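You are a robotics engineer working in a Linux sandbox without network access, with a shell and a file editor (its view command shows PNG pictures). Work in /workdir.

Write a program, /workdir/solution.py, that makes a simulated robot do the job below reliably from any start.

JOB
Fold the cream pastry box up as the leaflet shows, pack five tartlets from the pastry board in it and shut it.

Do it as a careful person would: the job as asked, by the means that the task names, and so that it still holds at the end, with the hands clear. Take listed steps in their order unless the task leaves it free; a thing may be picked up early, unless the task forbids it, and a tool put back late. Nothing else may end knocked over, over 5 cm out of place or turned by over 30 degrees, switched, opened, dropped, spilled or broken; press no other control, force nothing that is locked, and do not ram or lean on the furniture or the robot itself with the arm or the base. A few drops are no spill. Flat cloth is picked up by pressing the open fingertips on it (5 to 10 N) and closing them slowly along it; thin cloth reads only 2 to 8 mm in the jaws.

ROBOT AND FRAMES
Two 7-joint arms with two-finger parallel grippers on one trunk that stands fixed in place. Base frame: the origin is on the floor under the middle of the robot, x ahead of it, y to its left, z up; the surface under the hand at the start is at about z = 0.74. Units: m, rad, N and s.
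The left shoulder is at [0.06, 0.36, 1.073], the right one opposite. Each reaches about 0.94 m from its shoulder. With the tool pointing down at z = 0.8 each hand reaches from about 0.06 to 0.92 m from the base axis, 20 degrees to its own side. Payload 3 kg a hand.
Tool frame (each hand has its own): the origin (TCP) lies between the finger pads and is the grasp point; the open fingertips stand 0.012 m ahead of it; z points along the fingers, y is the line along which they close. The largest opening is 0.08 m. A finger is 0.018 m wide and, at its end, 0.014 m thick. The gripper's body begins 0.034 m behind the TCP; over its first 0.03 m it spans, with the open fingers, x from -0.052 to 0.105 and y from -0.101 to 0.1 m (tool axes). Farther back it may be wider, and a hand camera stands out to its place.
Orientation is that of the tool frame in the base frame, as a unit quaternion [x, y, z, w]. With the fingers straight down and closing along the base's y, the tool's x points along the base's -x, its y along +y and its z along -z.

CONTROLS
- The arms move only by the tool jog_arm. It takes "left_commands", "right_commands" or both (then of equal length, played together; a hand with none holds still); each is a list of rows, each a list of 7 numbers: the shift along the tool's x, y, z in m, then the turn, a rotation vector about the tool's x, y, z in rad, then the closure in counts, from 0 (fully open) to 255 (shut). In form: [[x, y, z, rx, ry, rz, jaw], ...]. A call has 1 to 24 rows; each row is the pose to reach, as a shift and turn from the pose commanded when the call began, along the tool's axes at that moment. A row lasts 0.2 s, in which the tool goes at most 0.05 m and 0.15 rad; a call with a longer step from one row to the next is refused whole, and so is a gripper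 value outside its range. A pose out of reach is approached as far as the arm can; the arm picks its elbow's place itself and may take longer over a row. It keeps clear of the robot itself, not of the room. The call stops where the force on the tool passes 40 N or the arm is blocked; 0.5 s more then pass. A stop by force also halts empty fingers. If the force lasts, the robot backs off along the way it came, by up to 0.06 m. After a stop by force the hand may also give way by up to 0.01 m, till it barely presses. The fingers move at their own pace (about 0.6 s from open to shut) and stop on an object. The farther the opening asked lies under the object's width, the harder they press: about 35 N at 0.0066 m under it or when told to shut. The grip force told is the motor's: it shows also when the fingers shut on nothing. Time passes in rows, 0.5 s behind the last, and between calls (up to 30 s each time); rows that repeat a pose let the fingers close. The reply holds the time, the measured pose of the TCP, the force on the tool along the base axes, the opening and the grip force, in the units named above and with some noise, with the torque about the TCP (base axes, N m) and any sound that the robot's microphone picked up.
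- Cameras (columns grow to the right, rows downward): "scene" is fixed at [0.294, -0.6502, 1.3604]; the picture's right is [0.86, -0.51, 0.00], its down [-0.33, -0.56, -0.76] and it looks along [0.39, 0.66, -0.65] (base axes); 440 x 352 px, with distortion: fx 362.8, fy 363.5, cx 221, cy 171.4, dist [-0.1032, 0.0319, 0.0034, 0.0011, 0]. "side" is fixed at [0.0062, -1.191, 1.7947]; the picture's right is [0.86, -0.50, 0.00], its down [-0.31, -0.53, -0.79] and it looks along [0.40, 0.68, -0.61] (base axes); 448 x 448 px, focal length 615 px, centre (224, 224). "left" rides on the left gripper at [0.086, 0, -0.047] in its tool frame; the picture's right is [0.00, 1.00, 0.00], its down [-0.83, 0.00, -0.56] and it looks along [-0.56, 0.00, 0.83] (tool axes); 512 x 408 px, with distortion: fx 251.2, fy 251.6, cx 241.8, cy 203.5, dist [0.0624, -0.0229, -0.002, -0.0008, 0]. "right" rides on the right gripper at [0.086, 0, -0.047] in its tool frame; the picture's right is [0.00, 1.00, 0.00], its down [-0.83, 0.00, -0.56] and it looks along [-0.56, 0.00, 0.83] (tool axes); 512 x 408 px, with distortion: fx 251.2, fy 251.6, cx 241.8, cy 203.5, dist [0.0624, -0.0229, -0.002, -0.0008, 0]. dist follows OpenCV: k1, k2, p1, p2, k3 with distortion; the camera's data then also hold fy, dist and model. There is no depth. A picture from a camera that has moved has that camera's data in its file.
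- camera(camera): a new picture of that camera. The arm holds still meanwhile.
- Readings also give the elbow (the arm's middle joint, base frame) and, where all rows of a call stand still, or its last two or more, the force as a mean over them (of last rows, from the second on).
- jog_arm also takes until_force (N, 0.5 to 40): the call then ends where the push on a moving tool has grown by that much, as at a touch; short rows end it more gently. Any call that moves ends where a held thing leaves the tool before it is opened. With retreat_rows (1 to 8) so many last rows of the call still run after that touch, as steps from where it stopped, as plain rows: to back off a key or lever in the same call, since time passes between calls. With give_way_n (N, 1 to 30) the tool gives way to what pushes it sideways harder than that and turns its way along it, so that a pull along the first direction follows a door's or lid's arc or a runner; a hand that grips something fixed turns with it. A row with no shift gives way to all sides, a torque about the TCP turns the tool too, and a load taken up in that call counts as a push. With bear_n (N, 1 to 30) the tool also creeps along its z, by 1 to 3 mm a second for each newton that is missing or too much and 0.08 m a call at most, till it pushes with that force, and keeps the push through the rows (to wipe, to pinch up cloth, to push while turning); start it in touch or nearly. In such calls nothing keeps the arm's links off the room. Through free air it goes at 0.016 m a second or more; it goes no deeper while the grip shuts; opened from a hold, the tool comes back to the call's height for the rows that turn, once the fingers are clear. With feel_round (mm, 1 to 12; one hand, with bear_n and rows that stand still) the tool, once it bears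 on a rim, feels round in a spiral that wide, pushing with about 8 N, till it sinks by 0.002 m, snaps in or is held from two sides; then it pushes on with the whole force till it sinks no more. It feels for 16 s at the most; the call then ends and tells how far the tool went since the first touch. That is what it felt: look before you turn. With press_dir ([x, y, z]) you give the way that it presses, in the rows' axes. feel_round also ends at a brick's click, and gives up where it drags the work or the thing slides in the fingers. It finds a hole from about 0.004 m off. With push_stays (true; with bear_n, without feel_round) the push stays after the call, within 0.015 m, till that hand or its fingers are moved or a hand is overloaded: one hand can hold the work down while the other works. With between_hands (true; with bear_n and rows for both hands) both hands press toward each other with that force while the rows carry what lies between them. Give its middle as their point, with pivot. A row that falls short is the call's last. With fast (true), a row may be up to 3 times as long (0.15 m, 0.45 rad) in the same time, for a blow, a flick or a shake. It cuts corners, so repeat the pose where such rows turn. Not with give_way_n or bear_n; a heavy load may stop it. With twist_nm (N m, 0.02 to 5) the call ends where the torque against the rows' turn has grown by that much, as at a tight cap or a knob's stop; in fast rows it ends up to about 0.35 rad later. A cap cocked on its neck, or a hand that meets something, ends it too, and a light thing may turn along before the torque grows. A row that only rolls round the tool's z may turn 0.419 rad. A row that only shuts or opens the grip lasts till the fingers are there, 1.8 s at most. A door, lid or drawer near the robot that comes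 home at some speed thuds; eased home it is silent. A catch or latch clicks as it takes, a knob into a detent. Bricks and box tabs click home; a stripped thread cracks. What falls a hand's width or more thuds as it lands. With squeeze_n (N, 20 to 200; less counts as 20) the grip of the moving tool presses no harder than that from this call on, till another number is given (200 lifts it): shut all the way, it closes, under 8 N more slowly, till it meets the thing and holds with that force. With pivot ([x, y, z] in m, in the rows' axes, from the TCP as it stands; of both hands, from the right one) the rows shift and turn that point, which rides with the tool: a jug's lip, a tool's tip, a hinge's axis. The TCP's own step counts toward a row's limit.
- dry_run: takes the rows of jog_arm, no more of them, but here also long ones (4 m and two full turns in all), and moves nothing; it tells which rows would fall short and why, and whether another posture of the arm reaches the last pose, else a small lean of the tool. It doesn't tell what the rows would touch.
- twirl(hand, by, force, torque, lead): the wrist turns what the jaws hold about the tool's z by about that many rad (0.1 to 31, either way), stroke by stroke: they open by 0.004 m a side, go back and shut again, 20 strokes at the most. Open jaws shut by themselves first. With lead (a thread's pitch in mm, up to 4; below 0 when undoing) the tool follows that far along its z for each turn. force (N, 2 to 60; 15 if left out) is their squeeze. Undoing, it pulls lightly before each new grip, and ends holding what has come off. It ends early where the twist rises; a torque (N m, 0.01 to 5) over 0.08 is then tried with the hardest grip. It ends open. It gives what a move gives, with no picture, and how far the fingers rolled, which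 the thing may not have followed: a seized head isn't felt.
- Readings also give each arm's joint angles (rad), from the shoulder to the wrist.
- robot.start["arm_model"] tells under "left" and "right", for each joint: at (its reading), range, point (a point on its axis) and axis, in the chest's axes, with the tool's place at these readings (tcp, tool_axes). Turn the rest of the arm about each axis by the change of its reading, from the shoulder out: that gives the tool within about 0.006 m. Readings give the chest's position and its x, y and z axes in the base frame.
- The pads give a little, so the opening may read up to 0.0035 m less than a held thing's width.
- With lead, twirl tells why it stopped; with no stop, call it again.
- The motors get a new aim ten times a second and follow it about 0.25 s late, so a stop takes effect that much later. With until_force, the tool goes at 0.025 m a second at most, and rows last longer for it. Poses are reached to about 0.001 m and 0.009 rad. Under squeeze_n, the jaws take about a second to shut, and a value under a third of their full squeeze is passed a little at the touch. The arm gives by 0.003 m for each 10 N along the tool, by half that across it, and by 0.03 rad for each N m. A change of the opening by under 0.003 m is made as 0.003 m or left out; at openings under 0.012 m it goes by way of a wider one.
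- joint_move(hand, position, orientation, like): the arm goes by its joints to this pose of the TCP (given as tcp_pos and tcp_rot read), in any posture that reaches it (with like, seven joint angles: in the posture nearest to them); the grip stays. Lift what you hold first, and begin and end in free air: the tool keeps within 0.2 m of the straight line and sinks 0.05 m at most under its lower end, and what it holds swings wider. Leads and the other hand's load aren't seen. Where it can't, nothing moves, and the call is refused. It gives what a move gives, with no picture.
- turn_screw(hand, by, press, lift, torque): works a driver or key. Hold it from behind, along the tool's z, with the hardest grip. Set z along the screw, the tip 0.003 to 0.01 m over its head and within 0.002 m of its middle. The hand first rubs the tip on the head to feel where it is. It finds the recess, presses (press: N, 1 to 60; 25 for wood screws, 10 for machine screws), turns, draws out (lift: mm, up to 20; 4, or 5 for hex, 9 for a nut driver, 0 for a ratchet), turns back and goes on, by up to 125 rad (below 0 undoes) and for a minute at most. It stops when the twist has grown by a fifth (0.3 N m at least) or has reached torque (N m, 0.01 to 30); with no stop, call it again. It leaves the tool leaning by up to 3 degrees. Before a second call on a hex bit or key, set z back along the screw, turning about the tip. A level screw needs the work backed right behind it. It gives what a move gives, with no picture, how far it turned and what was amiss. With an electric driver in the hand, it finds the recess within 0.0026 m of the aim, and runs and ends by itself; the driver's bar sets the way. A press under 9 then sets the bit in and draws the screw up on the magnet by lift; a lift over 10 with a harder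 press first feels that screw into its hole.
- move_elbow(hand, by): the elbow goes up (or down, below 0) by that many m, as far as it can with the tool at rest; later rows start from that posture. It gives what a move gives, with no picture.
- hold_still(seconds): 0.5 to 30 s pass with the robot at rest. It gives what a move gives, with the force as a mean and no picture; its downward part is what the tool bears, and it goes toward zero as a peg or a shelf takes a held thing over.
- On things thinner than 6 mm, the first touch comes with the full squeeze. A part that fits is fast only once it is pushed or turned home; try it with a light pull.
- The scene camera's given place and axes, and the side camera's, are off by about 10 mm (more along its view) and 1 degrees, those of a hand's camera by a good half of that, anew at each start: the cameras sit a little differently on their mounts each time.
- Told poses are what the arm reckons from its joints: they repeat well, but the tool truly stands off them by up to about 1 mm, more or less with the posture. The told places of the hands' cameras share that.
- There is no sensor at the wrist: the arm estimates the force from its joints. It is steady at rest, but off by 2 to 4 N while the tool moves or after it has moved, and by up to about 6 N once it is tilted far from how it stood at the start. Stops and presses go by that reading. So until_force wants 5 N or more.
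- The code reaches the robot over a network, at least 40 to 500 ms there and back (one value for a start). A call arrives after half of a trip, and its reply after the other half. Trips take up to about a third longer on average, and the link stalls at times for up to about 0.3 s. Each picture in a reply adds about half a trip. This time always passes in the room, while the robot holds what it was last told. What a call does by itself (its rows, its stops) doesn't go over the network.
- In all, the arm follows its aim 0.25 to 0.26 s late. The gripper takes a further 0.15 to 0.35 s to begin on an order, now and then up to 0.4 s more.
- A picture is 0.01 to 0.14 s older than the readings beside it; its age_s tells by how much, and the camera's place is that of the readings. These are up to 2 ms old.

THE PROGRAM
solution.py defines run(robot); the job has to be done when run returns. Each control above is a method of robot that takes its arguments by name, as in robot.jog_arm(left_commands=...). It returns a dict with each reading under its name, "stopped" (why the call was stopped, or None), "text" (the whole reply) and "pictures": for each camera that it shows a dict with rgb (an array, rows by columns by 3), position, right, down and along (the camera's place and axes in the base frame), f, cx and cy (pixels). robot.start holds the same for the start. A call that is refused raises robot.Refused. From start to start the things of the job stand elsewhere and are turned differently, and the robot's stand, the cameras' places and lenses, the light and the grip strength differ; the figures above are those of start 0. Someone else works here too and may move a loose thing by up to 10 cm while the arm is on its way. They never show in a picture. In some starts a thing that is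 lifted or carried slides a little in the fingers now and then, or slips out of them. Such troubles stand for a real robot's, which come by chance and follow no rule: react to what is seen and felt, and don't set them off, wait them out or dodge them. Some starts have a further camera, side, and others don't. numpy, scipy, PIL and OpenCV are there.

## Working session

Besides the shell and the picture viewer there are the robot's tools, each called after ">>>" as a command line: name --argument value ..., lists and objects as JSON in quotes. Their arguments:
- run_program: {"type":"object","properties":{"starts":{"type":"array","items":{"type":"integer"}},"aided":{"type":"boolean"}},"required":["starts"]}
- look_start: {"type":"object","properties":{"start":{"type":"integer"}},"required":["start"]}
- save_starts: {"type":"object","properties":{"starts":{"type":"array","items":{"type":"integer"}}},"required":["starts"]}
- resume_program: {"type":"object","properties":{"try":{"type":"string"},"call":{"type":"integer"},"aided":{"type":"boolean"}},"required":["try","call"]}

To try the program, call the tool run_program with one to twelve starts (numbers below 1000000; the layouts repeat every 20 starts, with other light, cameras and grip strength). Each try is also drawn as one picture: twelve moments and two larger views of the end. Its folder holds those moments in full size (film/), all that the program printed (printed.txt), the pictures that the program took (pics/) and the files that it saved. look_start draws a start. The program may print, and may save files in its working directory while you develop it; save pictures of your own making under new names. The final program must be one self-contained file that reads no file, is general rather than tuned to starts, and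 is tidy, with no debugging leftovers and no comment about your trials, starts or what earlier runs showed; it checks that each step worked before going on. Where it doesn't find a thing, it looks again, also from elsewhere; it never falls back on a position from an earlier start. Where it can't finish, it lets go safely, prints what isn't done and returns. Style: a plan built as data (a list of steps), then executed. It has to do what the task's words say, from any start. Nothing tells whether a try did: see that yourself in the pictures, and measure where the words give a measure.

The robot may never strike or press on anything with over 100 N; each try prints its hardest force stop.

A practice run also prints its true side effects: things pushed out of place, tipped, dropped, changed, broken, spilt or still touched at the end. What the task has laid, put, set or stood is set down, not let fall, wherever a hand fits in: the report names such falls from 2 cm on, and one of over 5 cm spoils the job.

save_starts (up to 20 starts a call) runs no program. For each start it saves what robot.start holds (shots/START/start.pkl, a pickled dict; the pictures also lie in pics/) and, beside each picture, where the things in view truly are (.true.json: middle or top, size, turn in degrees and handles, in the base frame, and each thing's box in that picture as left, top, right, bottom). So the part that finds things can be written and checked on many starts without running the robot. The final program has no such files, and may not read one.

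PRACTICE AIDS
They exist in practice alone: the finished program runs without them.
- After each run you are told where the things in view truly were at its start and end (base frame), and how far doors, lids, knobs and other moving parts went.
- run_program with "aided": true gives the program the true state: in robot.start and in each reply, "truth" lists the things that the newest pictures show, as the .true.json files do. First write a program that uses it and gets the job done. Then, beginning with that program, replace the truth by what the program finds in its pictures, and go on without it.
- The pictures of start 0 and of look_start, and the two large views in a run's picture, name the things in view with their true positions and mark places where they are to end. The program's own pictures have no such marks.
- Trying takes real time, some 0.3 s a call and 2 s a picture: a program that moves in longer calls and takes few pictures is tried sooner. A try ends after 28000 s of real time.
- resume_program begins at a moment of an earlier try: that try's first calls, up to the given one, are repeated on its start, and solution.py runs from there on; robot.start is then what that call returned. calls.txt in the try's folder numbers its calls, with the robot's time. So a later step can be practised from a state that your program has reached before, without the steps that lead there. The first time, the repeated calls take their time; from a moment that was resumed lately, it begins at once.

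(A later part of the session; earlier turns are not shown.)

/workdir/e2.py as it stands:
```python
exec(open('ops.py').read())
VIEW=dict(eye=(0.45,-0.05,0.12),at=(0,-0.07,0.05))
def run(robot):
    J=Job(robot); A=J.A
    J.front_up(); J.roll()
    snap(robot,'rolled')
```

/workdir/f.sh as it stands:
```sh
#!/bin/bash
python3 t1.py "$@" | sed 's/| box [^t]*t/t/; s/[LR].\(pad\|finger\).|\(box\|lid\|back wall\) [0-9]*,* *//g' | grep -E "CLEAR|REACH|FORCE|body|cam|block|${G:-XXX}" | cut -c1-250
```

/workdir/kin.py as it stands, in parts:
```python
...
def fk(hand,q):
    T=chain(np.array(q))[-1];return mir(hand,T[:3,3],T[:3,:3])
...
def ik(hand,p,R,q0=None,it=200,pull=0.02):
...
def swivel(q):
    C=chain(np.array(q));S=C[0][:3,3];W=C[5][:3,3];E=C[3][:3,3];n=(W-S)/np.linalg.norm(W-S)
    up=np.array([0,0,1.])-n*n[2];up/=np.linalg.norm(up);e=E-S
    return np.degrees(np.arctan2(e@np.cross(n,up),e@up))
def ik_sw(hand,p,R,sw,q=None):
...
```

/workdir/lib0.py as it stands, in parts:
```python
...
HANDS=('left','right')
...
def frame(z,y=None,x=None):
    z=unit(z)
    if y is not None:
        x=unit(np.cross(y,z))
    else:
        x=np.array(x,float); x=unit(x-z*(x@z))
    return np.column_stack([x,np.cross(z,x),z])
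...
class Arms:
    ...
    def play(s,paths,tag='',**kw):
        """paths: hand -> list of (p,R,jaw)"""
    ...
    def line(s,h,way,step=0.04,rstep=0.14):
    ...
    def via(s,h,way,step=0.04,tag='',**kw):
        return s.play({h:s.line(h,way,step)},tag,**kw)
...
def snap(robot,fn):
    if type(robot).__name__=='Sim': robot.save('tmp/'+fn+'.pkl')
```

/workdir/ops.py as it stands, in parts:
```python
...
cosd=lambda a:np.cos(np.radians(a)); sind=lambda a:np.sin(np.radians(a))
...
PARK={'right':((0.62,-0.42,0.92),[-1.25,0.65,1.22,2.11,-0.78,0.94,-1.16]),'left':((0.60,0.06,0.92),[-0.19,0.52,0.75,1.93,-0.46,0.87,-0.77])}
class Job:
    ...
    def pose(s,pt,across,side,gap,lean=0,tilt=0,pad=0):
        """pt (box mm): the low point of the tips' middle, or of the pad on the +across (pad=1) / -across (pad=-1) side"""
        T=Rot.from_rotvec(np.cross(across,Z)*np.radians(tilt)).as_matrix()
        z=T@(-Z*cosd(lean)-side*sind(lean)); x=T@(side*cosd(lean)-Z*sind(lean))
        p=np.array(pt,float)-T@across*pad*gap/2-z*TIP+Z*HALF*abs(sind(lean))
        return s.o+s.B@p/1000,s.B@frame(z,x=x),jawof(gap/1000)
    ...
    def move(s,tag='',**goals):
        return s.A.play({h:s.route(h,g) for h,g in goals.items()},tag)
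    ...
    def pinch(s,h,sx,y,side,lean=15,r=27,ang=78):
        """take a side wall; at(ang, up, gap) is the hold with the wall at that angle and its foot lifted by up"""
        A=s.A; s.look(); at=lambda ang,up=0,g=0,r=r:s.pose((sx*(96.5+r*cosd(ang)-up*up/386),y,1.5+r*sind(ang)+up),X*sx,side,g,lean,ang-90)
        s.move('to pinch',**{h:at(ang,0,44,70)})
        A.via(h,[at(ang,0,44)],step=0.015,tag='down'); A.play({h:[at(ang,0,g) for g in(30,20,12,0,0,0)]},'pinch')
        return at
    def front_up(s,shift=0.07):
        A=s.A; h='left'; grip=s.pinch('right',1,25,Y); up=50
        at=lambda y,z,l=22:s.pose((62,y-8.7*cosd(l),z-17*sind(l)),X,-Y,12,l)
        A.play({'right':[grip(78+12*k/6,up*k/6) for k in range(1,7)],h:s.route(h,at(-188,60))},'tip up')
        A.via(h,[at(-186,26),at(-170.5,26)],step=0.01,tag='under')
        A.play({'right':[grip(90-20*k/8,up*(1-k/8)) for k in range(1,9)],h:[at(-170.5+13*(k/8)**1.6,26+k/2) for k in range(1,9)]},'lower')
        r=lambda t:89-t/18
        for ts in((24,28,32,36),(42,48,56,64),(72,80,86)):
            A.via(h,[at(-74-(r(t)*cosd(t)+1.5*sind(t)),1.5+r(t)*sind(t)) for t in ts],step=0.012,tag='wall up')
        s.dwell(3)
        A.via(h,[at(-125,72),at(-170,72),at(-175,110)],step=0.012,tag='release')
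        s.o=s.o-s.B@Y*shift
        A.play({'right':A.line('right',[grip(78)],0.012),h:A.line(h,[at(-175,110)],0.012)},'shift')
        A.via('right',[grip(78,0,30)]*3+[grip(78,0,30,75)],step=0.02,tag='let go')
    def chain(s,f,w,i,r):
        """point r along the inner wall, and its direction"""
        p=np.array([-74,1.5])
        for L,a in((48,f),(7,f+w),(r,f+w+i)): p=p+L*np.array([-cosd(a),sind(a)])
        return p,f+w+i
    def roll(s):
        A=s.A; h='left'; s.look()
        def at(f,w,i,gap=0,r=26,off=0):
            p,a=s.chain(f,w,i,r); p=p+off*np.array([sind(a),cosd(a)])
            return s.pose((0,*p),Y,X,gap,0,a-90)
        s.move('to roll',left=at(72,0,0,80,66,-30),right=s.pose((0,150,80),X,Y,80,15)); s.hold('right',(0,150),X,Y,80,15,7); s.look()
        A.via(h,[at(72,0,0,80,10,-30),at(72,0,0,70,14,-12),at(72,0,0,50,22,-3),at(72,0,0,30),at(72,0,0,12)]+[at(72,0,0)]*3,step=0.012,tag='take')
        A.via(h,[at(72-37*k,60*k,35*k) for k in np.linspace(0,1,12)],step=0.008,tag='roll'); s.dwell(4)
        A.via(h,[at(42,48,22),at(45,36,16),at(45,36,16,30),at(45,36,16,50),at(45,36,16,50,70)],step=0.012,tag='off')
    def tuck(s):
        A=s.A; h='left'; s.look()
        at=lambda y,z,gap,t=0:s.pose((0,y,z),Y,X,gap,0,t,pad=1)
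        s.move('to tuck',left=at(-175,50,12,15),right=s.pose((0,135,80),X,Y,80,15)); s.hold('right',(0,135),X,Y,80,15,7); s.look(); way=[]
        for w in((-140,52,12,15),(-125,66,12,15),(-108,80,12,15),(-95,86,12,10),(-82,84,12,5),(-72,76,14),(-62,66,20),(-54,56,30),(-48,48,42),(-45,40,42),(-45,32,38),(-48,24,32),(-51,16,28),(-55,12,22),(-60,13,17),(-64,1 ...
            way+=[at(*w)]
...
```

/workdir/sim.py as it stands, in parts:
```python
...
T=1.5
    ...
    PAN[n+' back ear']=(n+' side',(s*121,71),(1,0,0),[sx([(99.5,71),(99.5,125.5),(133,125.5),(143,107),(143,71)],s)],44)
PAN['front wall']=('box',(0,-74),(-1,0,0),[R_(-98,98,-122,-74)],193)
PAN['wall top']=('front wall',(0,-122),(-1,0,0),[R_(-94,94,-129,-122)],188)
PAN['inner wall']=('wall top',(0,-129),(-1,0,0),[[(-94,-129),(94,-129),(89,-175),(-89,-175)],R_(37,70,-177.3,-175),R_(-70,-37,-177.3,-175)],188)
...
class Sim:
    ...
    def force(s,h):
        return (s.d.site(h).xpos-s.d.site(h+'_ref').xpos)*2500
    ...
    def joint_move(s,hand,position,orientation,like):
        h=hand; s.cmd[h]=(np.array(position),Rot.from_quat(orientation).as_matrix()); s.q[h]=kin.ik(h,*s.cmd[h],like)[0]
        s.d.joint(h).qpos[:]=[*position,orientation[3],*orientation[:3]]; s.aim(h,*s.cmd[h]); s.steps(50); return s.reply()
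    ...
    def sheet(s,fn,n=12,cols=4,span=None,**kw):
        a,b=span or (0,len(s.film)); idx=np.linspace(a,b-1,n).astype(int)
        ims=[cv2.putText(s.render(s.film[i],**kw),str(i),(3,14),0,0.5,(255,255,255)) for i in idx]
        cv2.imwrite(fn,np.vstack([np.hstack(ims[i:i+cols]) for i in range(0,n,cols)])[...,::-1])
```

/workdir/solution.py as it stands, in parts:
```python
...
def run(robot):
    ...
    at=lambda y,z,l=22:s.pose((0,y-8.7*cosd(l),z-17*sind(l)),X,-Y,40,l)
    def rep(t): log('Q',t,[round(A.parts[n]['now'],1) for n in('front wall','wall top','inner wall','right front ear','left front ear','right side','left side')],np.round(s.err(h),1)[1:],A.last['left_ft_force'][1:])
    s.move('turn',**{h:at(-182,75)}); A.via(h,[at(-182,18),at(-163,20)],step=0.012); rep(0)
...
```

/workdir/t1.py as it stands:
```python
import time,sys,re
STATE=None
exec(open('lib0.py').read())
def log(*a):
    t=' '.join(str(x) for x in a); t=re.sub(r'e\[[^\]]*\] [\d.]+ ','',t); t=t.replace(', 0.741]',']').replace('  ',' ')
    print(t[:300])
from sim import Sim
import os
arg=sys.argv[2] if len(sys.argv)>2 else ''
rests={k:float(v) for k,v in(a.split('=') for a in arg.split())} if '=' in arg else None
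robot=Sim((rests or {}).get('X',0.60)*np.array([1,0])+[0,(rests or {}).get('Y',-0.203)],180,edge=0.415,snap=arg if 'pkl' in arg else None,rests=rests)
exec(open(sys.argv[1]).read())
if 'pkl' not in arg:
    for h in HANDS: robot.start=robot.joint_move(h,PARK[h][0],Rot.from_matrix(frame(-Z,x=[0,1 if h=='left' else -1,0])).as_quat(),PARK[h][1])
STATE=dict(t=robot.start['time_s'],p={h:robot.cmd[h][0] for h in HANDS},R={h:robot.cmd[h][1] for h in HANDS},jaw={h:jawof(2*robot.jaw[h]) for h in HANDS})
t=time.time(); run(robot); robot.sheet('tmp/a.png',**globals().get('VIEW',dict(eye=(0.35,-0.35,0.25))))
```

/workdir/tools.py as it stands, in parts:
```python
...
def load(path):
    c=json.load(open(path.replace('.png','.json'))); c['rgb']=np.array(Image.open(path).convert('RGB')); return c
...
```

```bash
cd /workdir; cat kin.py tools.py; ls runs; ls runs/002_start0/pics; ls start0 start0/pics
```

```text
"""Offline arm model (panda DH, left arm mirrored) with capsule clearance."""
import numpy as np
from scipy.spatial.transform import Rotation as Rot
LO=np.array([-2.862,-1.728,-2.862,0.5,-2.862,-0.576,-3.648]);HI=np.array([2.862,1.728,2.862,3.037,2.862,3.124,2.077])
M=np.diag([1.,-1,1])
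def _T(a,d,al,th):
    ca,sa,c,s=np.cos(al),np.sin(al),np.cos(th),np.sin(th)
    return np.array([[c,-s,0,a],[s*ca,c*ca,-sa,-d*sa],[s*sa,c*sa,ca,d*ca],[0,0,0,1]])
h=np.pi/2
DH=[(0,0,0),(0,0,-h),(0,.316,h),(.0825,0,h),(-.0825,.384,-h),(0,0,h),(.088,0,h)]
SG=np.array([1,1,1,-1,1,-1,1.]);OF=np.array([0,0,0,0,0,np.pi,np.pi/4])
def chain(q):
    T=np.eye(4);T[:3,3]=[.06,-.36,1.073];out=[]
    for (a,d,al),t in zip(DH,q*SG+OF):
        T=T@_T(a,d,al,t);out.append(T)
    out.append(T@_T(0,.207,0,-np.pi/4+np.pi))
    return out
def mir(hand,p,R):
    return (p,R) if hand=='right' else (M@p,M@R@M)
def fk(hand,q):
    T=chain(np.array(q))[-1];return mir(hand,T[:3,3],T[:3,:3])
HOME=np.array([0.25,0.1,0.1,2.08,0,0.96,0.37])
def ik(hand,p,R,q0=None,it=200,pull=0.02):
    p,R=mir(hand,np.array(p,float),R)
    if q0 is None:
        q=HOME.copy(); az=np.arctan2(p[1]+.36,p[0]-.06); q[0]=az*0.75;q[2]=az*0.25
        cam=np.arctan2(R[1,0],R[0,0]); q[6]=(az-(cam-np.pi)+3.9)%(2*np.pi)-3.9
    else: q=np.array(q0,float)
    for i in range(it):
        C=chain(q);T=C[-1]
        e=np.r_[p-T[:3,3],0.3*Rot.from_matrix(R@T[:3,:3].T).as_rotvec()]
        if np.linalg.norm(e)<2e-5:break
        J=np.array([np.r_[np.cross(c[:3,2],T[:3,3]-c[:3,3]),0.3*c[:3,2]]*s for c,s in zip(C[:7],SG)]).T
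        n=np.linalg.norm(e);e=e*min(1,0.05/n)
        q=np.clip(q+J.T@np.linalg.solve(J@J.T+2e-4*np.eye(6),e),LO,HI)
    return q,np.linalg.norm(e)
CAPS=[(2,(0,0,-.22),(0,0,-.07),.06),(3,(0,0,-.06),(0,0,.06),.06),(4,(0,0,-.31),(0,0,-.21),.06),(4,(0,.08,-.2),(0,.08,-.06),.03),(4,(0,.075,0),(0,.08,0),.05),
 (5,(0,0,-.07),(0,0,.01),.05),(5,(.088,0,0),(0,0,0),.048),(6,(0,0,-.04),(0,0,.065),.046),(7,(0,.06,-.125),(0,-.06,-.125),.03),
 (7,(0,.08,-.06),(0,-.08,-.06),.028),(7,(0,.08,-.085),(0,-.08,-.085),.028),(7,(-.035,0,-.058),(-.035,0,-.06),.024),(7,(.09,0,-.064),(.03,0,-.09),.018),(7,(0,0,-.03),(0,0,0),.016)]
NAMES=['upper','elbow','fore','bar','barend','l6','l6b','l7','btn','hand','hand2','block','cam','fing']
def caps(hand,q):
    C=chain(np.array(q));A=[];B=[]
    for i,a,b,r in CAPS:
        T=C[i];A.append(T[:3,:3]@a+T[:3,3]);B.append(T[:3,:3]@b+T[:3,3])
    A,B=np.array(A),np.array(B)
    if hand=='left':A=A@M;B=B@M
    return A,B,np.array([c[3] for c in CAPS])
def clearance(ql,qr,skip_fing=True):
    t=np.linspace(0,1,9)[None,:,None]
    A,B,r=caps('left',ql);P=A[:,None]+(B-A)[:,None]*t
    A,B,r2=caps('right',qr);Q=A[:,None]+(B-A)[:,None]*t
    D=np.linalg.norm(P[:,None,:,None]-Q[None,:,None,:],axis=-1).min((2,3))-r[:,None]-r2[None]
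    if skip_fing:D[-1,-1]=1
    i,j=np.unravel_index(D.argmin(),D.shape);return D[i,j],NAMES[i],NAMES[j]
def lowest(hand,q):
    A,B,r=caps(hand,q);z=(np.minimum(A[:,2],B[:,2])-r)[:-1];return z.min(),NAMES[z.argmin()]
if __name__=='__main__':
    print(fk('right',[0.265,0.101,0.098,2.086,-0.012,0.956,0.37]));print(fk('left',[-0.021,-0.161,-0.003,2.239,-0.002,1.065,-0.024]))
    print(fk('right',[0.304,1.162,0.159,0.391,0.063,2.084,0.421]))
def swivel(q):
    C=chain(np.array(q));S=C[0][:3,3];W=C[5][:3,3];E=C[3][:3,3];n=(W-S)/np.linalg.norm(W-S)
    up=np.array([0,0,1.])-n*n[2];up/=np.linalg.norm(up);e=E-S
    return np.degrees(np.arctan2(e@np.cross(n,up),e@up))
def ik_sw(hand,p,R,sw,q=None):
    q=ik(hand,p,R,q)[0]
    for k in range(200):
        d=sw-swivel(q)
        if abs(d)<0.3: break
        C=chain(q);T=C[-1];J=np.array([np.r_[np.cross(c[:3,2],T[:3,3]-c[:3,3]),c[:3,2]]*s for c,s in zip(C[:7],SG)]).T
        n=np.linalg.svd(J)[2][-1];g=(swivel(q+1e-4*n)-swivel(q))/1e-4
        q=ik(hand,p,R,q+n*np.clip(d/g,-.05,.05))[0]
    return q
import json, numpy as np, cv2
from PIL import Image, ImageDraw
def load(path):
    c=json.load(open(path.replace('.png','.json'))); c['rgb']=np.array(Image.open(path).convert('RGB')); return c
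def project(c,P):
    P=np.asarray(P,float)-np.array(c['position']); x=P@np.array(c['right']); y=P@np.array(c['down']); z=P@np.array(c['along'])
    x=x/z;y=y/z
    k1,k2,p1,p2,k3=c.get('dist',[0]*5); r=x*x+y*y; g=1+k1*r+k2*r*r+k3*r**3
    u=x*g+2*p1*x*y+p2*(r+2*x*x); v=y*g+p1*(r+2*y*y)+2*p2*x*y
    return np.stack([c['f']*u+c['cx'],c.get('fy',c['f'])*v+c['cy']],-1)
def rect(c,o,ex,ey,xr,yr,res):
    X,Y=np.meshgrid(np.arange(xr[0],xr[1],res),np.arange(yr[1],yr[0],-res))
    P=np.array(o)+X[...,None]*np.array(ex)+Y[...,None]*np.array(ey)
    uv=project(c,P).astype(np.float32)
    return cv2.remap(c['rgb'],uv[...,0],uv[...,1],cv2.INTER_CUBIC)
def grid(a,xr,yr,res,step=20):
    im=Image.fromarray(a); d=ImageDraw.Draw(im); k=1/res/1000
    for x in range(int(np.ceil(xr[0]*1000/step))*step,int(xr[1]*1000),step):
        u=(x-xr[0]*1000)*k; d.line([(u,0),(u,im.height)],fill=(0,0,255) if x==0 else (120,160,255)); d.text((u+2,2),str(x),fill=(255,0,0))
    for y in range(int(np.ceil(yr[0]*1000/step))*step,int(yr[1]*1000),step):
        v=(yr[1]*1000-y)*k; d.line([(0,v),(im.width,v)],fill=(0,0,255) if y==0 else (120,160,255)); d.text((2,v+2),str(y),fill=(255,0,0))
    return np.array(im)
002_start0
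003_start0
004_start0
005_start0
006_start0
007_start0
008_start0
009_start0
010_start0
011_start0
012_start0
013_start0
014_start0
015_start0
016_start0
017_start0
018_start0
019_start0
020_start0
021_start0
022_start0
023_start0
024_start0
025_start0
026_start0
027_start0
028_start0
029_start0
030_start0
031_start0
032_start0
033_start0
034_start0
035_start0
036_start0
037_start0
038_start0
039_start0
000_left.json
000_left.png
000_right.json
000_right.png
000_scene.json
000_scene.png
000_side.json
000_side.png
002_right.json
002_right.png
004_right.json
004_right.png
007_right.json
007_right.png
009_right.json
009_right.png
011_right.json
011_right.png
014_right.json
014_right.png
016_right.json
016_right.png
018_right.json
018_right.png
start0:
pics

start0/pics:
000_left.json
000_left.png
000_right.json
000_right.png
000_scene.json
000_scene.png
000_side.json
000_side.png
```

View /workdir/start0/pics/000_side.png

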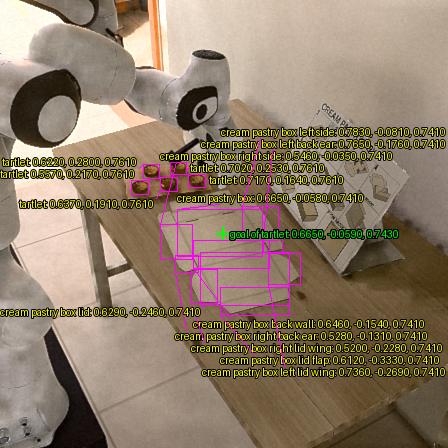

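```bash
cd /workdir; python3 -c "
import json
t=json.load(open('shots/0/pics/000_side.true.json'))
print(t.keys())
for x in t['things']: print(x)
" | cut -c1-420; G=. ./f.sh e2.py "S=78 FE=72 BE=82 X=0.528"
```

```text
dict_keys(['time_s', 'things'])
{'name': 'cream pastry box', 'centre': [0.665, -0.058, 0.741], 'size': [0.193, 0.148, 0.003], 'yaw': 169.0, 'tilt': 0, 'foot_top_z': [0.74, 0.743], 'box': [177, 209, 262, 256]}
{'name': 'tartlet', 'centre': [0.637, 0.191, 0.761], 'size': [0.05, 0.05, 0.018], 'yaw': -83.0, 'tilt': 0, 'foot_top_z': [0.752, 0.77], 'box': [160, 177, 177, 191]}
{'name': 'cream pastry box inside', 'top': [0.665, -0.059, 0.743], 'size': [0.166, 0.111], 'yaw': 169.0}
{'name': 'tartlet', 'centre': [0.717, 0.164, 0.761], 'size': [0.05, 0.05, 0.018], 'yaw': -58.0, 'tilt': 0, 'foot_top_z': [0.752, 0.77], 'box': [188, 174, 205, 187]}
{'name': 'tartlet', 'centre': [0.557, 0.217, 0.761], 'size': [0.05, 0.05, 0.018], 'yaw': -108.0, 'tilt': 0, 'foot_top_z': [0.752, 0.77], 'box': [131, 180, 148, 194]}
{'name': 'tartlet', 'centre': [0.702, 0.253, 0.761], 'size': [0.05, 0.05, 0.018], 'yaw': -8.0, 'tilt': 0, 'foot_top_z': [0.752, 0.77], 'box': [170, 162, 186, 174]}
{'name': 'tartlet', 'centre': [0.622, 0.28, 0.761], 'size': [0.05, 0.05, 0.018], 'yaw': -33.0, 'tilt': 0, 'foot_top_z': [0.752, 0.77], 'box': [143, 164, 159, 178]}
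{'name': 'cream pastry box back wall', 'centre': [0.646, -0.154, 0.741], 'moves': 'turns', 'axis': [-0.98, 0.19, 0.0], 'pivot': [0.651, -0.131, 0.741], 'now': -0.0, 'shut_open': [90.0, 0.0], 'box': [193, 240, 269, 268]}
{'name': 'cream pastry box right back ear', 'centre': [0.528, -0.131, 0.741], 'handles': [[0.528, -0.152, 0.741]], 'moves': 'turns', 'axis': [-0.98, 0.19, 0.0], 'pivot': [0.532, -0.104, 0.741], 'now': 0.0, 'shut_open': [90.0, 0.0], 'box': [175, 255, 198, 272]}
{'name': 'cream pastry box right lid wing', 'centre': [0.52, -0.228, 0.741], 'handles': [[0.504, -0.236, 0.741]], 'moves': 'turns', 'axis': [0.19, 0.98, 0.0], 'pivot': [0.538, -0.228, 0.741], 'now': 0.0, 'shut_open': [90.0, 0.0], 'box': [191, 269, 217, 303]}
{'name': 'cream pastry box lid', 'centre': [0.629, -0.246, 0.741], 'moves': 'turns', 'axis': [-0.98, 0.19, 0.0], 'pivot': [0.642, -0.178, 0.741], 'now': 0.0, 'shut_open': [90.0, 0.0], 'box': [200, 252, 289, 305]}
{'name': 'cream pastry box right side', 'centre': [0.546, -0.035, 0.741], 'moves': 'turns', 'axis': [0.19, 0.98, 0.0], 'pivot': [0.57, -0.04, 0.741], 'now': 0.0, 'shut_open': [90.0, 0.0], 'box': [160, 224, 192, 259]}
{'name': 'cream pastry box lid flap', 'centre': [0.612, -0.333, 0.741], 'handles': [[0.61, -0.345, 0.741]], 'moves': 'turns', 'axis': [-0.98, 0.19, 0.0], 'pivot': [0.616, -0.313, 0.741], 'now': 0.0, 'shut_open': [90.0, 0.0], 'box': [220, 287, 289, 315]}
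{'name': 'cream pastry box left back ear', 'centre': [0.765, -0.176, 0.741], 'handles': [[0.751, -0.195, 0.741]], 'moves': 'turns', 'axis': [-0.98, 0.19, 0.0], 'pivot': [0.771, -0.15, 0.741], 'now': 0.0, 'shut_open': [90.0, 0.0], 'box': [263, 236, 282, 252]}
{'name': 'cream pastry box left lid wing', 'centre': [0.736, -0.269, 0.741], 'handles': [[0.748, -0.283, 0.741]], 'moves': 'turns', 'axis': [-0.19, -0.98, 0.0], 'pivot': [0.719, -0.263, 0.741], 'now': 0.0, 'shut_open': [90.0, 0.0], 'box': [268, 253, 300, 284]}
{'name': 'cream pastry box left side', 'centre': [0.783, -0.081, 0.741], 'moves': 'turns', 'axis': [-0.19, -0.98, 0.0], 'pivot': [0.76, -0.076, 0.741], 'now': 0.0, 'shut_open': [90.0, 0.0], 'box': [242, 206, 278, 240]}
state restored
[2.2] to pinch r: F[-0. 0. 0.] g44.0 t0 LBE=82 LFE=72 LS=78 RBE=82 RFE=72 RS=78 {}
[3.3] down r: F[-0. 0. 0.] g44.0 t0 LBE=82 LFE=72 LS=78 RBE=82 RFE=72 RS=78 {}
[5.1] pinch r: F[-0.1 -0. -0.2] g2.8 t0 LBE=82 LFE=72 LS=78 RBE=82 RFE=72 RS=78 {R.pada|right side 35, R.padb|right side 35}
[6.8] tip up r: F[-0.1 0.1 -0.3] g2.8 l: F[0. 0. 0.] g12.0 t13 LBE=82 LFE=72 LLW=1 LS=78 RBE=82 RFE=72 RS=77 {R.pada|right side 35, R.padb|right side 35}
[8.5] under l: F[ 0.5 2.7 -0.3] g12.1 t13 LBE=82 LFE=72 LLW=1 LS=78 RBE=82 RFE=72 RS=77 {R.pada|right side 35, R.padb|right side 35, L.fingera|inner wall 3}
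[10.5] lower r: F[ 0. -5.9 0.7] g2.9 l: F[ 0.  5.7 -0. ] g12.0 t0 FW=17 IW=7 LBE=82 LFE=72 LS=78 RBE=82 RFE=72 RS=70 WT=8 right REACH 7 q=[ 0.17 0.44 -0.  2.88 -0.37 -0.58 -1.1 ] {R.pada|right side 35, R.padb|right side 35, L.fingera|inner wall 6}
[11.8] wall up l: F[-0.4 3.7 -0. ] g11.9 t0 FW=32 IW=7 LBE=82 LFE=72 LS=78 RBE=82 RFE=72 RS=70 WT=7 {R.pada|right side 34, R.padb|right side 35, L.fingera|inner wall 5}
[13.1] wall up l: F[-0.9 3.2 0.8] g12.2 t0 FW=57 IW=6 LBE=82 LFE=78 LS=75 RBE=82 RFE=76 RS=70 WT=7 {R.pada|right side 34, R.padb|right side 35, L.fingera|inner wall 3, L.fingerb|inner wall 3}
[14.2] wall up l: F[-0.7 3.2 2.6] g12.1 t0 FW=79 IW=5 LBE=82 LFE=86 LS=74 RBE=82 RFE=86 RS=70 WT=6 {R.pada|right side 34, R.padb|right side 35, L.fingerb|inner wall 3, L.padb|inner wall 4}
[14.8] still L [-0.5, 3.1, 1.8] R [1.0, -3.6, -0.3] box [0.53, -0.207, 0.742] 179.0 t0 FW=79 IW=5 LBE=82 LFE=86 LS=74 RBE=82 RFE=86 RS=70 WT=6
[17.7] release l: F[ 0. -0. -0.] g12.0 t0 FW=39 LBE=82 LFE=73 LS=78 RBE=82 RFE=72 RS=70 {R.pada|right side 35, R.padb|right side 35, L.padb|inner wall 3, L.fingerb|inner wall 2, L.fingera|inner wall 1}
[19.5] shift r: F[-0. -0.2 -0.1] g2.8 l: F[-0. -0. 0.] g12.0 t0 FW=39 LBE=82 LFE=73 LS=78 RBE=82 RFE=73 RS=78 {R.pada|right side 35, R.padb|right side 35}
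[21.2] let go r: F[ 0. -0. -0.] g30.0 t0 FW=39 LBE=82 LFE=73 LS=78 RBE=82 RFE=73 RS=78 {R.pada|right side 2, R.padb|right side 2}
[24.7] to roll l: F[ 0. -0. 0.] g80.0 r: F[ 0. -0. -0.] g80.0 t0 FW=39 LBE=82 LFE=73 LS=78 RBE=82 RFE=73 RS=78 {}
[26.2] to hold r: F[ 0. -0. 0.] g80.0 t0 FW=39 LBE=82 LFE=73 LS=78 RBE=82 RFE=73 RS=78 {}
[27.7] hold r: F[ 0.  0.1 17.1] g80.0 t0 FW=39 LBE=82 LFE=73 LS=78 RBE=82 RFE=73 RS=78 {}
[31.0] take l: F[-0. 0. 0.] g-3.2 t0 FW=39 LBE=82 LFE=73 LS=78 RBE=82 RFE=73 RS=78 {}
[33.9] roll l: F[-0. -0. 0.] g-3.2 t0 FW=39 LBE=82 LFE=73 LS=78 RBE=82 RFE=73 RS=78 {}
[34.5] still L [0.0, 0.0, 0.0] R [0.0, 0.0, 17.1] box [0.529, -0.134] 179.9 t0 FW=39 LBE=82 LFE=73 LS=78 RBE=82 RFE=73 RS=78
[37.2] off l: F[ 0. 0. -0.] g50.0 t0 FW=39 LBE=82 LFE=73 LS=78 RBE=82 RFE=73 RS=78 {}
```

```bash
cd /workdir; sed -i 's/return s.pose((0,\*p),Y,X,gap,0,a-90)/return s.pose((0,*p),Y,X,gap,0,90-a)/' ops.py; cat > e2.py <<'E'
exec(open('ops.py').read())
VIEW=dict(eye=(0.45,-0.05,0.12),at=(0,-0.07,0.05))
def run(robot):
    J=Job(robot); A=J.A
    J.front_up(); snap(robot,'front')
E
G=XXX ./f.sh e2.py "S=78 FE=72 BE=82 X=0.528"
cat > e3.py <<'E'
exec(open('ops.py').read())
VIEW=dict(eye=(0.45,-0.05,0.12),at=(0,-0.07,0.05))
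def run(robot):
    J=Job(robot); A=J.A
    J.roll(); snap(robot,'rolled')
E
G=. ./f.sh e3.py tmp/front.pkl
```

```text
[10.5] lower r: F[ 0. -5.9 0.7] g2.9 l: F[ 0.  5.7 -0. ] g12.0 t0 FW=17 IW=7 LBE=82 LFE=72 LS=78 RBE=82 RFE=72 RS=70 WT=8 right REACH 7 q=[ 0.17 0.44 -0.  2.88 -0.37 -0.58 -1.1 ] {R.pada|right side 35, R.padb|right side 35, L.fingera|inner wall 6}
state restored
[24.5] to roll l: F[ 0. -0. 0.] g80.0 r: F[ 0. -0. -0.] g80.0 t0 FW=39 LBE=82 LFE=73 LS=78 RBE=82 RFE=73 RS=78 {}
[26.0] to hold r: F[ 0. -0. 0.] g80.0 t0 FW=39 LBE=82 LFE=73 LS=78 RBE=82 RFE=73 RS=78 {}
[27.5] hold r: F[ 0.  0.1 17.1] g80.0 t0 FW=39 LBE=82 LFE=73 LS=78 RBE=82 RFE=73 RS=78 {}
[30.8] take l: F[0. 2.9 0.7] g2.8 t2 BW=2 FW=66 IW=1 LBE=82 LFE=82 LS=74 RBE=82 RFE=82 RS=74 WT=2 {L.pada|inner wall 36, L.padb|inner wall 33}
[33.7] roll l: F[0. 2.1 7.2] g2.8 t0 FW=47 IW=71 LBE=82 LFE=77 LS=78 RBE=82 RFE=77 RS=78 WT=12 {L.pada|inner wall 38, L.padb|inner wall 35, }
[34.3] still L [0.0, 2.1, 7.2] R [0.0, -0.0, 17.1] box [0.529, -0.134] 179.9 t0 FW=47 IW=71 LBE=82 LFE=77 LS=78 RBE=82 RFE=77 RS=78 WT=12
[37.0] off l: F[ 0. 0. -0.] g50.0 t0 FW=39 IW=35 LBE=82 LFE=73 LS=78 RBE=82 RFE=73 RS=78 {L.pada|inner wall 37, L.padb|inner wall 35, }
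```

View /workdir/tmp/a.png

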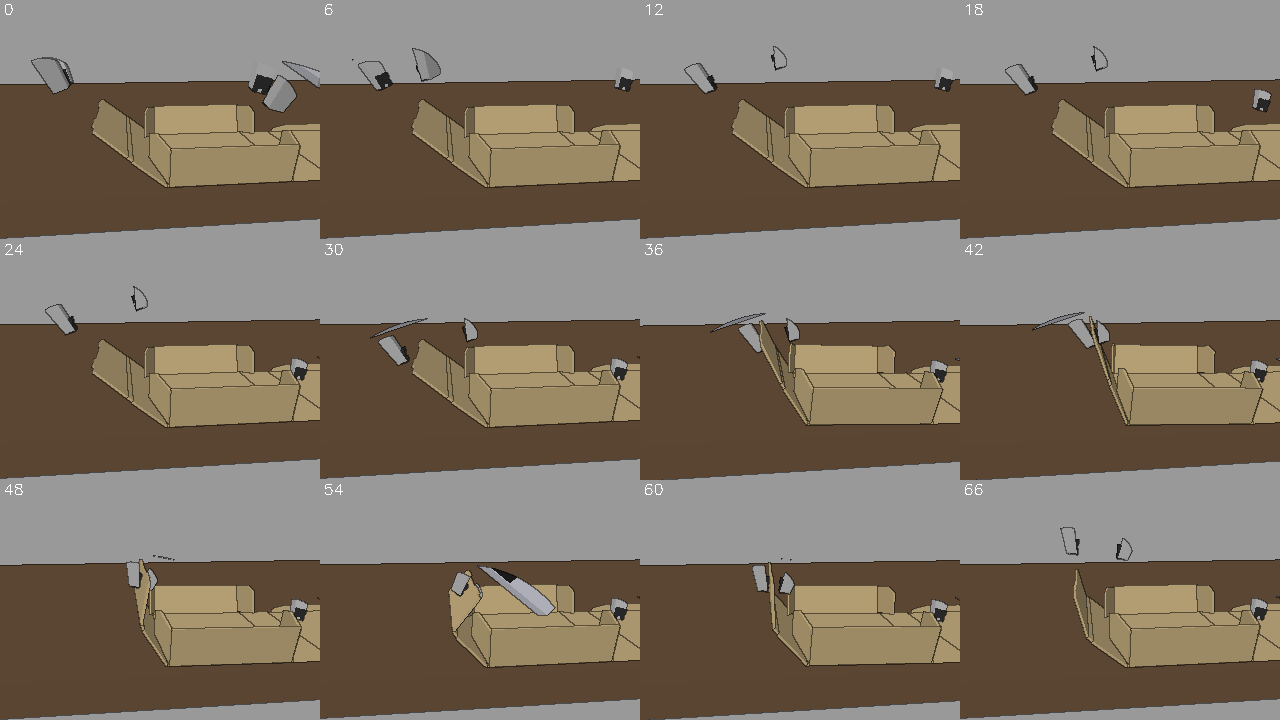

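```bash
cd /workdir
python3 - <<'E'
import re
s=open('ops.py').read()
i=s.index("    def chain(s,f,w,i,r):")
s=s[:i]+'''    def chain(s,f,w,i,r):
        """point on the outer face, r along the inner wall, and its direction"""
        p=np.array([-74,1.5])
        for L,a in((48,f),(7,f+w),(r,f+w+i)): p=p+L*np.array([-cosd(a),sind(a)])
        return p-1.5*np.array([sind(a),cosd(a)]),a
    def tuck(s,grip,x=-53,dy=0,dz=0,rep=lambda t:0):
        A=s.A; h='left'
        at=lambda y,z,gap,t=0:s.pose((x,y+dy,z+dz),Y,X,gap,0,t,pad=1)
        def back(y,z,t,gap=12): return at(y-14*cosd(t),z-14*sind(t),gap,t)
        s.move('to tuck',left=back(-168,48,22))
        A.via(h,[back(-155,50,22),back(-140,62,22),back(-125,74,22),back(-108,84,22)],step=0.008,tag='raise'); rep('raise')
        A.play({'right':A.line('right',[grip(90)],0.01),h:[back(-108+3*k,84+k,22) for k in range(1,4)]},'side'); rep('side')
        for f,w,t in((90,0,22),(90,20,18),(90,40,12),(90,60,6),(90,80,0)):
            p,a=s.chain(f,w,0,36); A.via(h,[back(*p,t,12+max(0,w-20)/2)],step=0.006,tag=f'roll{w}'); rep(w)
        for i in(10,25,40,55,68,78,85,90):
            p,a=s.chain(90,90,i,36); y=p[0]-(6 if i<20 else 0); A.via(h,[at(y,p[1],y+76.5 if i<90 else 6)]*2,step=0.005,tag=f'down{i}'); rep(90+i)
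        A.via(h,[at(-66.5,10,6)]*2,step=0.003,tag='home'); rep('home')
        A.via(h,[at(-62,13,17),at(-56,13,30),at(-40,13,60)],step=0.015,tag='open'); A.via(h,[at(-40,80,60)],step=0.02,tag='up'); rep('open')
'''
open('ops.py','w').write(s)
E
cat > tk.py <<'E'
"""tuck study on my model"""
import sys,time,numpy as np
STATE=None
exec(open('lib0.py').read())
OUT=[]
def log(*a): OUT.append(' '.join(str(x) for x in a))
from sim import Sim
exec(open('ops.py').read())
def setup(S=79,E=73,FW=39,mu=1,keep=0.65,tau=1.2,hard=0.0,X0=0.6,fast=True,**rests):
    r=Sim((X0,-0.15),180,rests=dict(S=S,FE=E,BE=80,FW=FW,**rests),fast=fast,mu=mu,keep=keep,tau=tau,hard=hard)
    for h in HANDS: r.start=r.joint_move(h,PARK[h][0],Rot.from_matrix(frame(-Z,x=[0,1 if h=='left' else -1,0])).as_quat(),PARK[h][1])
    return r,Job(r)
def ang(r):
    g=lambda n:np.degrees(r.d.joint(n).qpos[0])
    return np.array([g(n) for n in('front wall','wall top','inner wall','right front ear','left front ear','right side','left side')])
def trial(dy=0,dz=0,verbose=False,**kw):
    r,J=setup(**kw); A=J.A; worst=[0,0]
    grip=J.pinch('right',1,45,Y,20); A.via('right',[grip(72)])
    def rep(t):
        a=ang(r); f=r.force('left'); worst[0]=max(worst[0],np.linalg.norm(f)); worst[1]=max(worst[1],a[3],a[4])
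        if verbose: print(t,np.round(a).astype(int),int(a[:3].sum()),np.round(J.B.T@f,0),np.round(J.B.T@r.force('right')),OUT[-1].split('RS=')[-1][3:200].replace('R.pada|right side','').replace('R.padb|right side',''))
    J.tuck(grip,dy=dy,dz=dz,rep=rep)
    return r,np.round(ang(r)),np.round(worst)
if __name__=='__main__':
    exec(open(sys.argv[1]).read())
E
cat > x.py <<'E'
r,a,w=trial(verbose=True,fast=False); print(a,w)
r.sheet('tmp/a.png',span=(25,len(r.film)),eye=(-0.3,0.12,0.12),at=(0,-0.06,0.05))
E
python3 tk.py x.py
```

```text
raise [64  5  5 80 82 73 75] 73 [-0. -2. -0.] [ 0.  2. -0.] WT=5 { 35,  35, L.fingerb|inner wall 3}
side [68  6  5 89 83 90 75] 79 [-0. -2.  0.] [0. 2. 1.] WT=6 right REACH 10 q=[ 0.19  0.7  -0.11  1.96 -2.34 -0.58  0.97] { 35,  35, L.fingerb|inner wall 2}
0 [82  6  5 90 88 90 76] 92 [-0. -3.  0.] [-0.  3.  1.] WT=6 { 35,  35, L.fingerb|inner wall 3}
20 [90  7  6 90 91 90 76] 103 [-0. -3.  1.] [-0.  2.  1.] WT=7 { 35,  35, L.fingerb|inner wall 4}
40 [90 22 10 90 94 90 77] 122 [-0. -5.  3.] [ 1.  3. -0.] WT=22 { 35,  34, L.fingerb|inner wall 6}
60 [90 42 10 90 97 90 80] 142 [-1. -1.  7.] [ 1.  4. -0.] WT=42 { 36,  35, L.fingerb|inner wall 7}
80 [88 68 10 90 98 90 85] 166 [-0. -1.  6.] [ 1.  4. -0.] WT=68 { 35,  35, L.fingerb|inner wall 7}
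100 [90 87  9 90 99 90 90] 186 [ 0. -8. 10.] [ 0.  4. -0.] WT=87 { 35,  35, L.fingerb|inner wall 7, L.padb|inner wall 7}
115 [90 93 20 90 90 90 90] 203 [ 0. -3. 10.] [ 0.  4. -0.] WT=93 { 35,  35, L.fingerb|inner wall 2, L.padb|inner wall 10}
130 [90 93 37 90 90 90 90] 220 [0. 1. 9.] [ 0.  3. -0.] WT=93 { 35,  35, L.padb|inner wall 9}
145 [89 93 52 90 90 90 90] 234 [0. 3. 8.] [-1.  2. -0.] WT=93 { 34,  35, L.padb|inner wall 8}
158 [88 93 63 90 90 90 90] 244 [1. 4. 8.] [-2.  0. -0.] WT=93 { 34,  36, L.pada|front wall 4, L.padb|inner wall 7}
168 [88 93 71 90 90 90 90] 251 [1. 4. 7.] [-2. -1. -0.] WT=93 { 34,  37, L.pada|front wall 4, L.padb|inner wall 7}
175 [88 89 77 90 90 90 90] 254 [1. 5. 8.] [-2. -2. -0.] WT=89 { 34,  36, L.pada|front wall 9, L.padb|inner wall 15}
180 [89 79 96 90 90 90 89] 263 [ 1. -2.  9.] [-2. -2. -0.] WT=79 { 34,  36, L.pada|front wall 23, L.padb|inner wall 24}
home [89 79 97 90 90 90 89] 264 [ 1. -1. 16.] [-2. -1. -0.] WT=79 { 34,  36, L.pada|front wall 18, L.padb|inner wall 17}
open [50 51 48 88 79 90 79] 148 [-0. -0. -0.] [ 0.  0. -0.] WT=51 { 35,  36, L.padb|inner wall 5, L.pada|wall top 1}
[50. 51. 48. 88. 79. 90. 79.] [16. 99.]
```

```bash
cd /workdir; cat > x.py <<'E'
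import kin
r,J=setup()
for X0,Y0 in((0.515,-0.205),(0.56,-0.205),(0.635,-0.205),(0.6,-0.13)):
  J.o=np.array([X0,Y0,0.74])
  for sw in(0,-20,-40,20,40):
    out=[]
    for ang_ in(70,90):
        p,R,j=J.pose((96.5+27*cosd(ang_),45,1.5+27*sind(ang_)),X,Y,0,20,ang_-90)
        q=kin.ik_sw('right',p,R,sw,kin.ik('right',p,R,PARK['right'][1])[0]); e=np.linalg.norm(kin.fk('right',q)[0]-p)
        out.append(f'{np.round(q,2)} {e*1000:.0f}')
    print(X0,Y0,sw,*out)
print(kin.swivel(PARK['right'][1]),kin.swivel(PARK['left'][1]))
E
python3 tk.py x.py; sed -n 70,80p runs/027_start0/calls.txt; tail -1 $(find runs/027_start0 -name state.txt) | python3 -c "
import json,sys;print(json.load(sys.stdin)['q'])"
```

```text
0.515 -0.205 0 [-0.56  0.54  0.6   2.94 -0.15 -0.58 -1.57] 2 [ 0.32  0.25  0.    2.67  1.28  0.35 -2.49] 0
0.515 -0.205 -20 [-0.56  0.54  0.6   2.94 -0.15 -0.58 -1.57] 2 [ 1.28  0.43 -0.92  2.65  1.51  0.66 -2.58] 0
0.515 -0.205 -40 [-0.56  0.54  0.6   2.94 -0.15 -0.58 -1.57] 2 [ 1.59  0.74 -1.2   2.65  1.66  0.97 -2.57] 0
0.515 -0.205 20 [-0.57  0.54  0.6   2.94 -0.14 -0.58 -1.58] 1 [-0.79  0.43  0.91  2.79  0.26  0.05 -1.76] 0
0.515 -0.205 40 [-0.76  0.64  0.84  2.94  0.14 -0.58 -1.87] 1 [-1.22  0.79  1.    2.68 -1.26  0.33 -0.65] 0
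0.56 -0.205 0 [-0.04  0.49 -0.    2.76 -0.73 -0.57 -0.97] 0 [ 0.26  0.31  0.01  2.56  1.12  0.37 -2.38] 0
0.56 -0.205 -20 [-0.    0.49 -0.04  2.76 -0.75 -0.58 -0.94] 0 [ 1.12  0.47 -0.83  2.53  1.41  0.68 -2.52] 0
0.56 -0.205 -40 [-0.    0.49 -0.04  2.76 -0.75 -0.58 -0.94] 0 [ 1.45  0.77 -1.14  2.53  1.59  0.98 -2.54] 0
0.56 -0.205 20 [-0.57  0.55  0.6   2.83 -0.17 -0.47 -1.56] 0 [-0.73  0.48  0.81  2.67  0.09  0.13 -1.64] 0
0.56 -0.205 40 [-0.87  0.76  1.02  2.8   0.52 -0.51 -2.24] 0 [-1.14  0.81  0.99  2.57 -1.11  0.36 -0.77] 0
0.635 -0.205 0 [-0.59  0.69  0.57  2.16 -2.62 -0.11  0.82] 0 [ 0.2   0.43 -0.    2.36  0.91  0.44 -2.21] 0
0.635 -0.205 -20 [-0.59  0.69  0.57  2.16 -2.62 -0.11  0.82] 0 [ 0.9   0.56 -0.69  2.32  1.27  0.71 -2.4 ] 0
0.635 -0.205 -40 [-0.59  0.69  0.57  2.16 -2.62 -0.11  0.82] 0 [ 1.24  0.82 -1.05  2.3   1.5   1.01 -2.46] 0
0.635 -0.205 20 [-0.59  0.69  0.57  2.16 -2.62 -0.11  0.82] 0 [-0.59  0.56  0.68  2.43  0.04  0.26 -1.6 ] 0
0.635 -0.205 40 [-1.04  0.9   0.88  2.36 -1.92  0.2  -0.17] 0 [-1.    0.86  0.96  2.36 -0.89  0.43 -0.94] 0
0.6 -0.13 0 [-0.36  0.61  0.58  2.22 -2.86 -0.02  1.3 ] 0 [ 0.39  0.41  0.01  2.41  1.05  0.37 -2.17] 0
0.6 -0.13 -20 [-0.36  0.61  0.58  2.22 -2.86 -0.02  1.3 ] 0 [ 1.12  0.54 -0.71  2.37  1.38  0.66 -2.33] 0
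0.6 -0.13 -40 [-0.36  0.61  0.58  2.22 -2.86 -0.02  1.3 ] 0 [ 1.46  0.81 -1.06  2.36  1.58  0.96 -2.36] 0
0.6 -0.13 20 [-0.42  0.63  0.6   2.24 -2.69 -0.    1.07] 0 [-0.45  0.54  0.7   2.5   0.04  0.15 -1.44] 0
0.6 -0.13 40 [-0.88  0.87  0.91  2.39 -2.13  0.27  0.22] 0 [-0.87  0.85  0.95  2.41 -1.05  0.36 -0.66] 0
34.89711900122071 19.8979466018148
70 176.3 s jog_arm
71 181.6 s jog_arm
72 186.2 s hold_still
73 188.6 s jog_arm
74 189.9 s jog_arm
75 193.3 s jog_arm
{'left': [0.372, 0.49, 0.358, 1.977, -0.251, 0.712, 0.934], 'right': [-1.009, 0.621, 1.176, 2.391, -0.906, 0.698, -0.754]}
```

```bash
cd /workdir; python3 - <<'E'
s=open('ops.py').read()
s=s.replace("grip=s.pinch('right',1,25,Y); up=50","grip=s.pinch('right',-1,45,Y,20); up=50")
s=s.replace("s.pose((62,y-8.7","s.pose((-62,y-8.7")
s=s.replace("grip(90-20*k/8,up*(1-k/8))","grip(90-16*k/8,up*(1-k/8))")
i=s.index("        A.via('right',[grip(78,0,30)]*3"); j=s.index("    def chain(")
s=s[:i]+"        return grip\n"+s[j:]
s=s.replace("A.line('right',[grip(78)],0.012),h:","A.line('right',[grip(74)],0.012),h:")
s=s.replace("def tuck(s,grip,x=-53","def tuck(s,grip,x=53")
s=s.replace("at=lambda ang,up=0,g=0,r=r:","at=lambda ang,up=0,g=0,r=r:")
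s=s.replace("rep=lambda t:0):\n        A=s.A; h='left'\n","rep=lambda t:0):\n        A=s.A; h='left'; s.o=s.o+0*Z\n")
open('ops.py','w').write(s)
E
sed -i "s/J.pinch('right',1,45,Y,20)/J.pinch('right',-1,45,Y,20)/" tk.py
cat > e2.py <<'E'
exec(open('ops.py').read())
VIEW=dict(eye=(0.45,-0.05,0.12),at=(0,-0.07,0.05))
def run(robot):
    J=Job(robot); A=J.A
    grip=J.front_up(); J.tuck(grip); snap(robot,'tucked')
E
G="raise|side|roll|down|home|open|wall up" ./f.sh e2.py "S=78 FE=72 BE=82 X=0.528" | sed 's/R.pad.|left side 3.,* *//g; s/[LR]BE=[0-9]* //g';  G=XXX ./f.sh e2.py "S=78 FE=72 BE=82 X=0.635"
```

```text
[2.7] down r: F[0. 0. 0.] g44.0 t0 LFE=72 LS=78 RFE=72 RS=78 {}
[4.4] pinch r: F[ 0.1 -0. -0.2] g2.8 t0 LFE=72 LS=78 RFE=72 RS=78 {}
[6.2] tip up r: F[-0.1 0.1 -0.4] g2.8 l: F[ 0. -0. -0.] g12.0 t14 LFE=72 LS=76 RFE=72 RS=78 {}
[7.9] under l: F[-0.6 3.1 -0.4] g12.1 t14 FW=1 LFE=72 LS=76 RFE=72 RS=78 {L.fingerb|inner wall 3}
[9.9] lower r: F[ 0.4 -7.  1.1] g2.9 l: F[-0.3 6.7 0.3] g12.1 t0 FW=15 IW=8 LFE=72 LS=74 RFE=72 RS=78 WT=9 {L.fingerb|inner wall 7}
[11.2] wall up l: F[0.1 4.4 0.5] g12.0 t0 FW=32 IW=7 LFE=72 LS=74 RFE=72 RS=78 WT=8 {L.fingerb|inner wall 6}
[12.5] wall up l: F[0.7 3.4 1.2] g12.1 t0 FW=56 IW=7 LFE=78 LS=74 RFE=78 RS=75 WT=7 {L.fingerb|inner wall 4, L.fingera|inner wall 3}
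[13.6] wall up l: F[0.6 3.2 2.7] g12.1 t0 FW=79 IW=5 LFE=86 LS=74 RFE=86 RS=74 WT=6 {L.fingera|inner wall 3, L.pada|inner wall 4}
[17.1] release l: F[ 0. -0. -0.] g12.0 t0 FW=39 LFE=72 LS=74 RFE=73 RS=78 {L.pada|inner wall 3, L.fingera|inner wall 2, L.fingerb|inner wall 1}
[18.9] shift r: F[ 0. -0.2 -0.2] g2.8 l: F[-0. -0. 0.] g12.0 t0 FW=39 LFE=72 LS=74 RFE=73 RS=78 {}
[22.4] to tuck l: F[ 0. -0. 0.] g12.0 t0 FW=39 LFE=72 LS=74 RFE=73 RS=78 {}
[25.1] raise l: F[-0.3 1.6 -0.1] g11.7 t0 FW=65 IW=4 LFE=82 LS=74 RFE=81 RS=74 WT=5 {L.fingerb|inner wall 3}
[26.2] side r: F[-0.1 -1.9 0.7] g2.8 l: F[-0.1 1.8 0.1] g11.7 t1 BW=1 FW=69 IW=5 LFE=89 LS=90 RFE=83 RS=74 WT=5 {L.fingerb|inner wall 2}
[27.7] roll0 l: F[-0.4 2.7 0.1] g11.5 t1 BW=1 FW=82 IW=5 LFE=90 LS=90 RFE=87 RS=75 WT=6 {L.fingerb|inner wall 3}
[28.8] roll20 l: F[-0.3 3.3 1.1] g11.4 t1 BW=1 FW=90 IW=6 LFE=90 LS=90 RFE=92 RS=75 WT=7 {L.fingerb|inner wall 4}
[29.7] roll40 l: F[-0.3 4.7 3.5] g21.2 t0 FW=90 IW=10 LFE=90 LS=90 RFE=95 RS=76 WT=21 {L.fingerb|inner wall 6}
[30.6] roll60 l: F[-0.6 0.8 7.1] g32.0 t0 FW=90 IW=10 LFE=90 LS=90 RFE=98 RS=79 WT=43 {L.fingerb|inner wall 7}
[31.5] roll80 l: F[-0.2 0.6 6.3] g41.9 t0 FW=88 IW=10 LFE=90 LS=90 RFE=99 RS=84 WT=68 {L.fingerb|inner wall 7}
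[33.0] down10 l: F[ 0.2 7.7 10.8] g37.7 t0 FW=90 IW=9 LFE=90 LS=90 RFE=101 RS=90 WT=87 {L.fingerb|inner wall 8, L.padb|inner wall 8}
[34.1] down25 l: F[ 0.1 4.6 11.8] g42.0 t0 FW=90 IW=22 LFE=90 LS=90 RFE=90 RS=91 WT=92 {L.fingerb|inner wall 3, L.padb|inner wall 14}
[35.2] down40 l: F[ 0. -0.7 9.7] g38.2 t0 FW=90 IW=38 LFE=90 LS=90 RFE=90 RS=91 WT=94 {L.padb|inner wall 9}
[36.3] down55 l: F[ 0.2 -2.6 8.6] g31.9 t0 FW=89 IW=52 LFE=90 LS=90 RFE=90 RS=91 WT=93 {L.padb|inner wall 8}
[37.4] down68 l: F[ 0.6 -3.6 7.7] g25.1 t0 FW=88 IW=63 LFE=90 LS=90 RFE=90 RS=90 WT=93 {L.pada|front wall 2, L.padb|inner wall 8}
[38.3] down78 l: F[ 1.1 -4.4 7. ] g19.8 t0 FW=88 IW=71 LFE=90 LS=90 RFE=90 RS=90 WT=93 {L.pada|front wall 3, L.padb|inner wall 8}
[39.1] down85 l: F[ 1.5 -6.  8.6] g18.3 t0 FW=88 IW=77 LFE=90 LS=90 RFE=90 RS=90 WT=89 {L.pada|front wall 11, L.padb|inner wall 16}
[40.0] down90 l: F[1.4 1.9 8.8] g12.8 t0 FW=89 IW=96 LFE=90 LS=90 RFE=90 RS=89 WT=79 {L.pada|front wall 23, L.padb|inner wall 24}
[41.1] home l: F[ 1.3 0.1 16. ] g12.3 t0 FW=89 IW=97 LFE=90 LS=90 RFE=90 RS=89 WT=79 {L.pada|front wall 18, L.padb|inner wall 17}
[42.2] open l: F[-0.1 -0.3 3.4] g60.1 t0 FW=87 IW=71 LFE=90 LS=90 RFE=90 RS=89 WT=75 {L.padb|inner wall 177}
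[43.5] up l: F[-0. 0. -0.] g60.0 t0 FW=50 IW=48 LFE=88 LS=90 RFE=78 RS=78 WT=51 {L.padb|inner wall 5}
```

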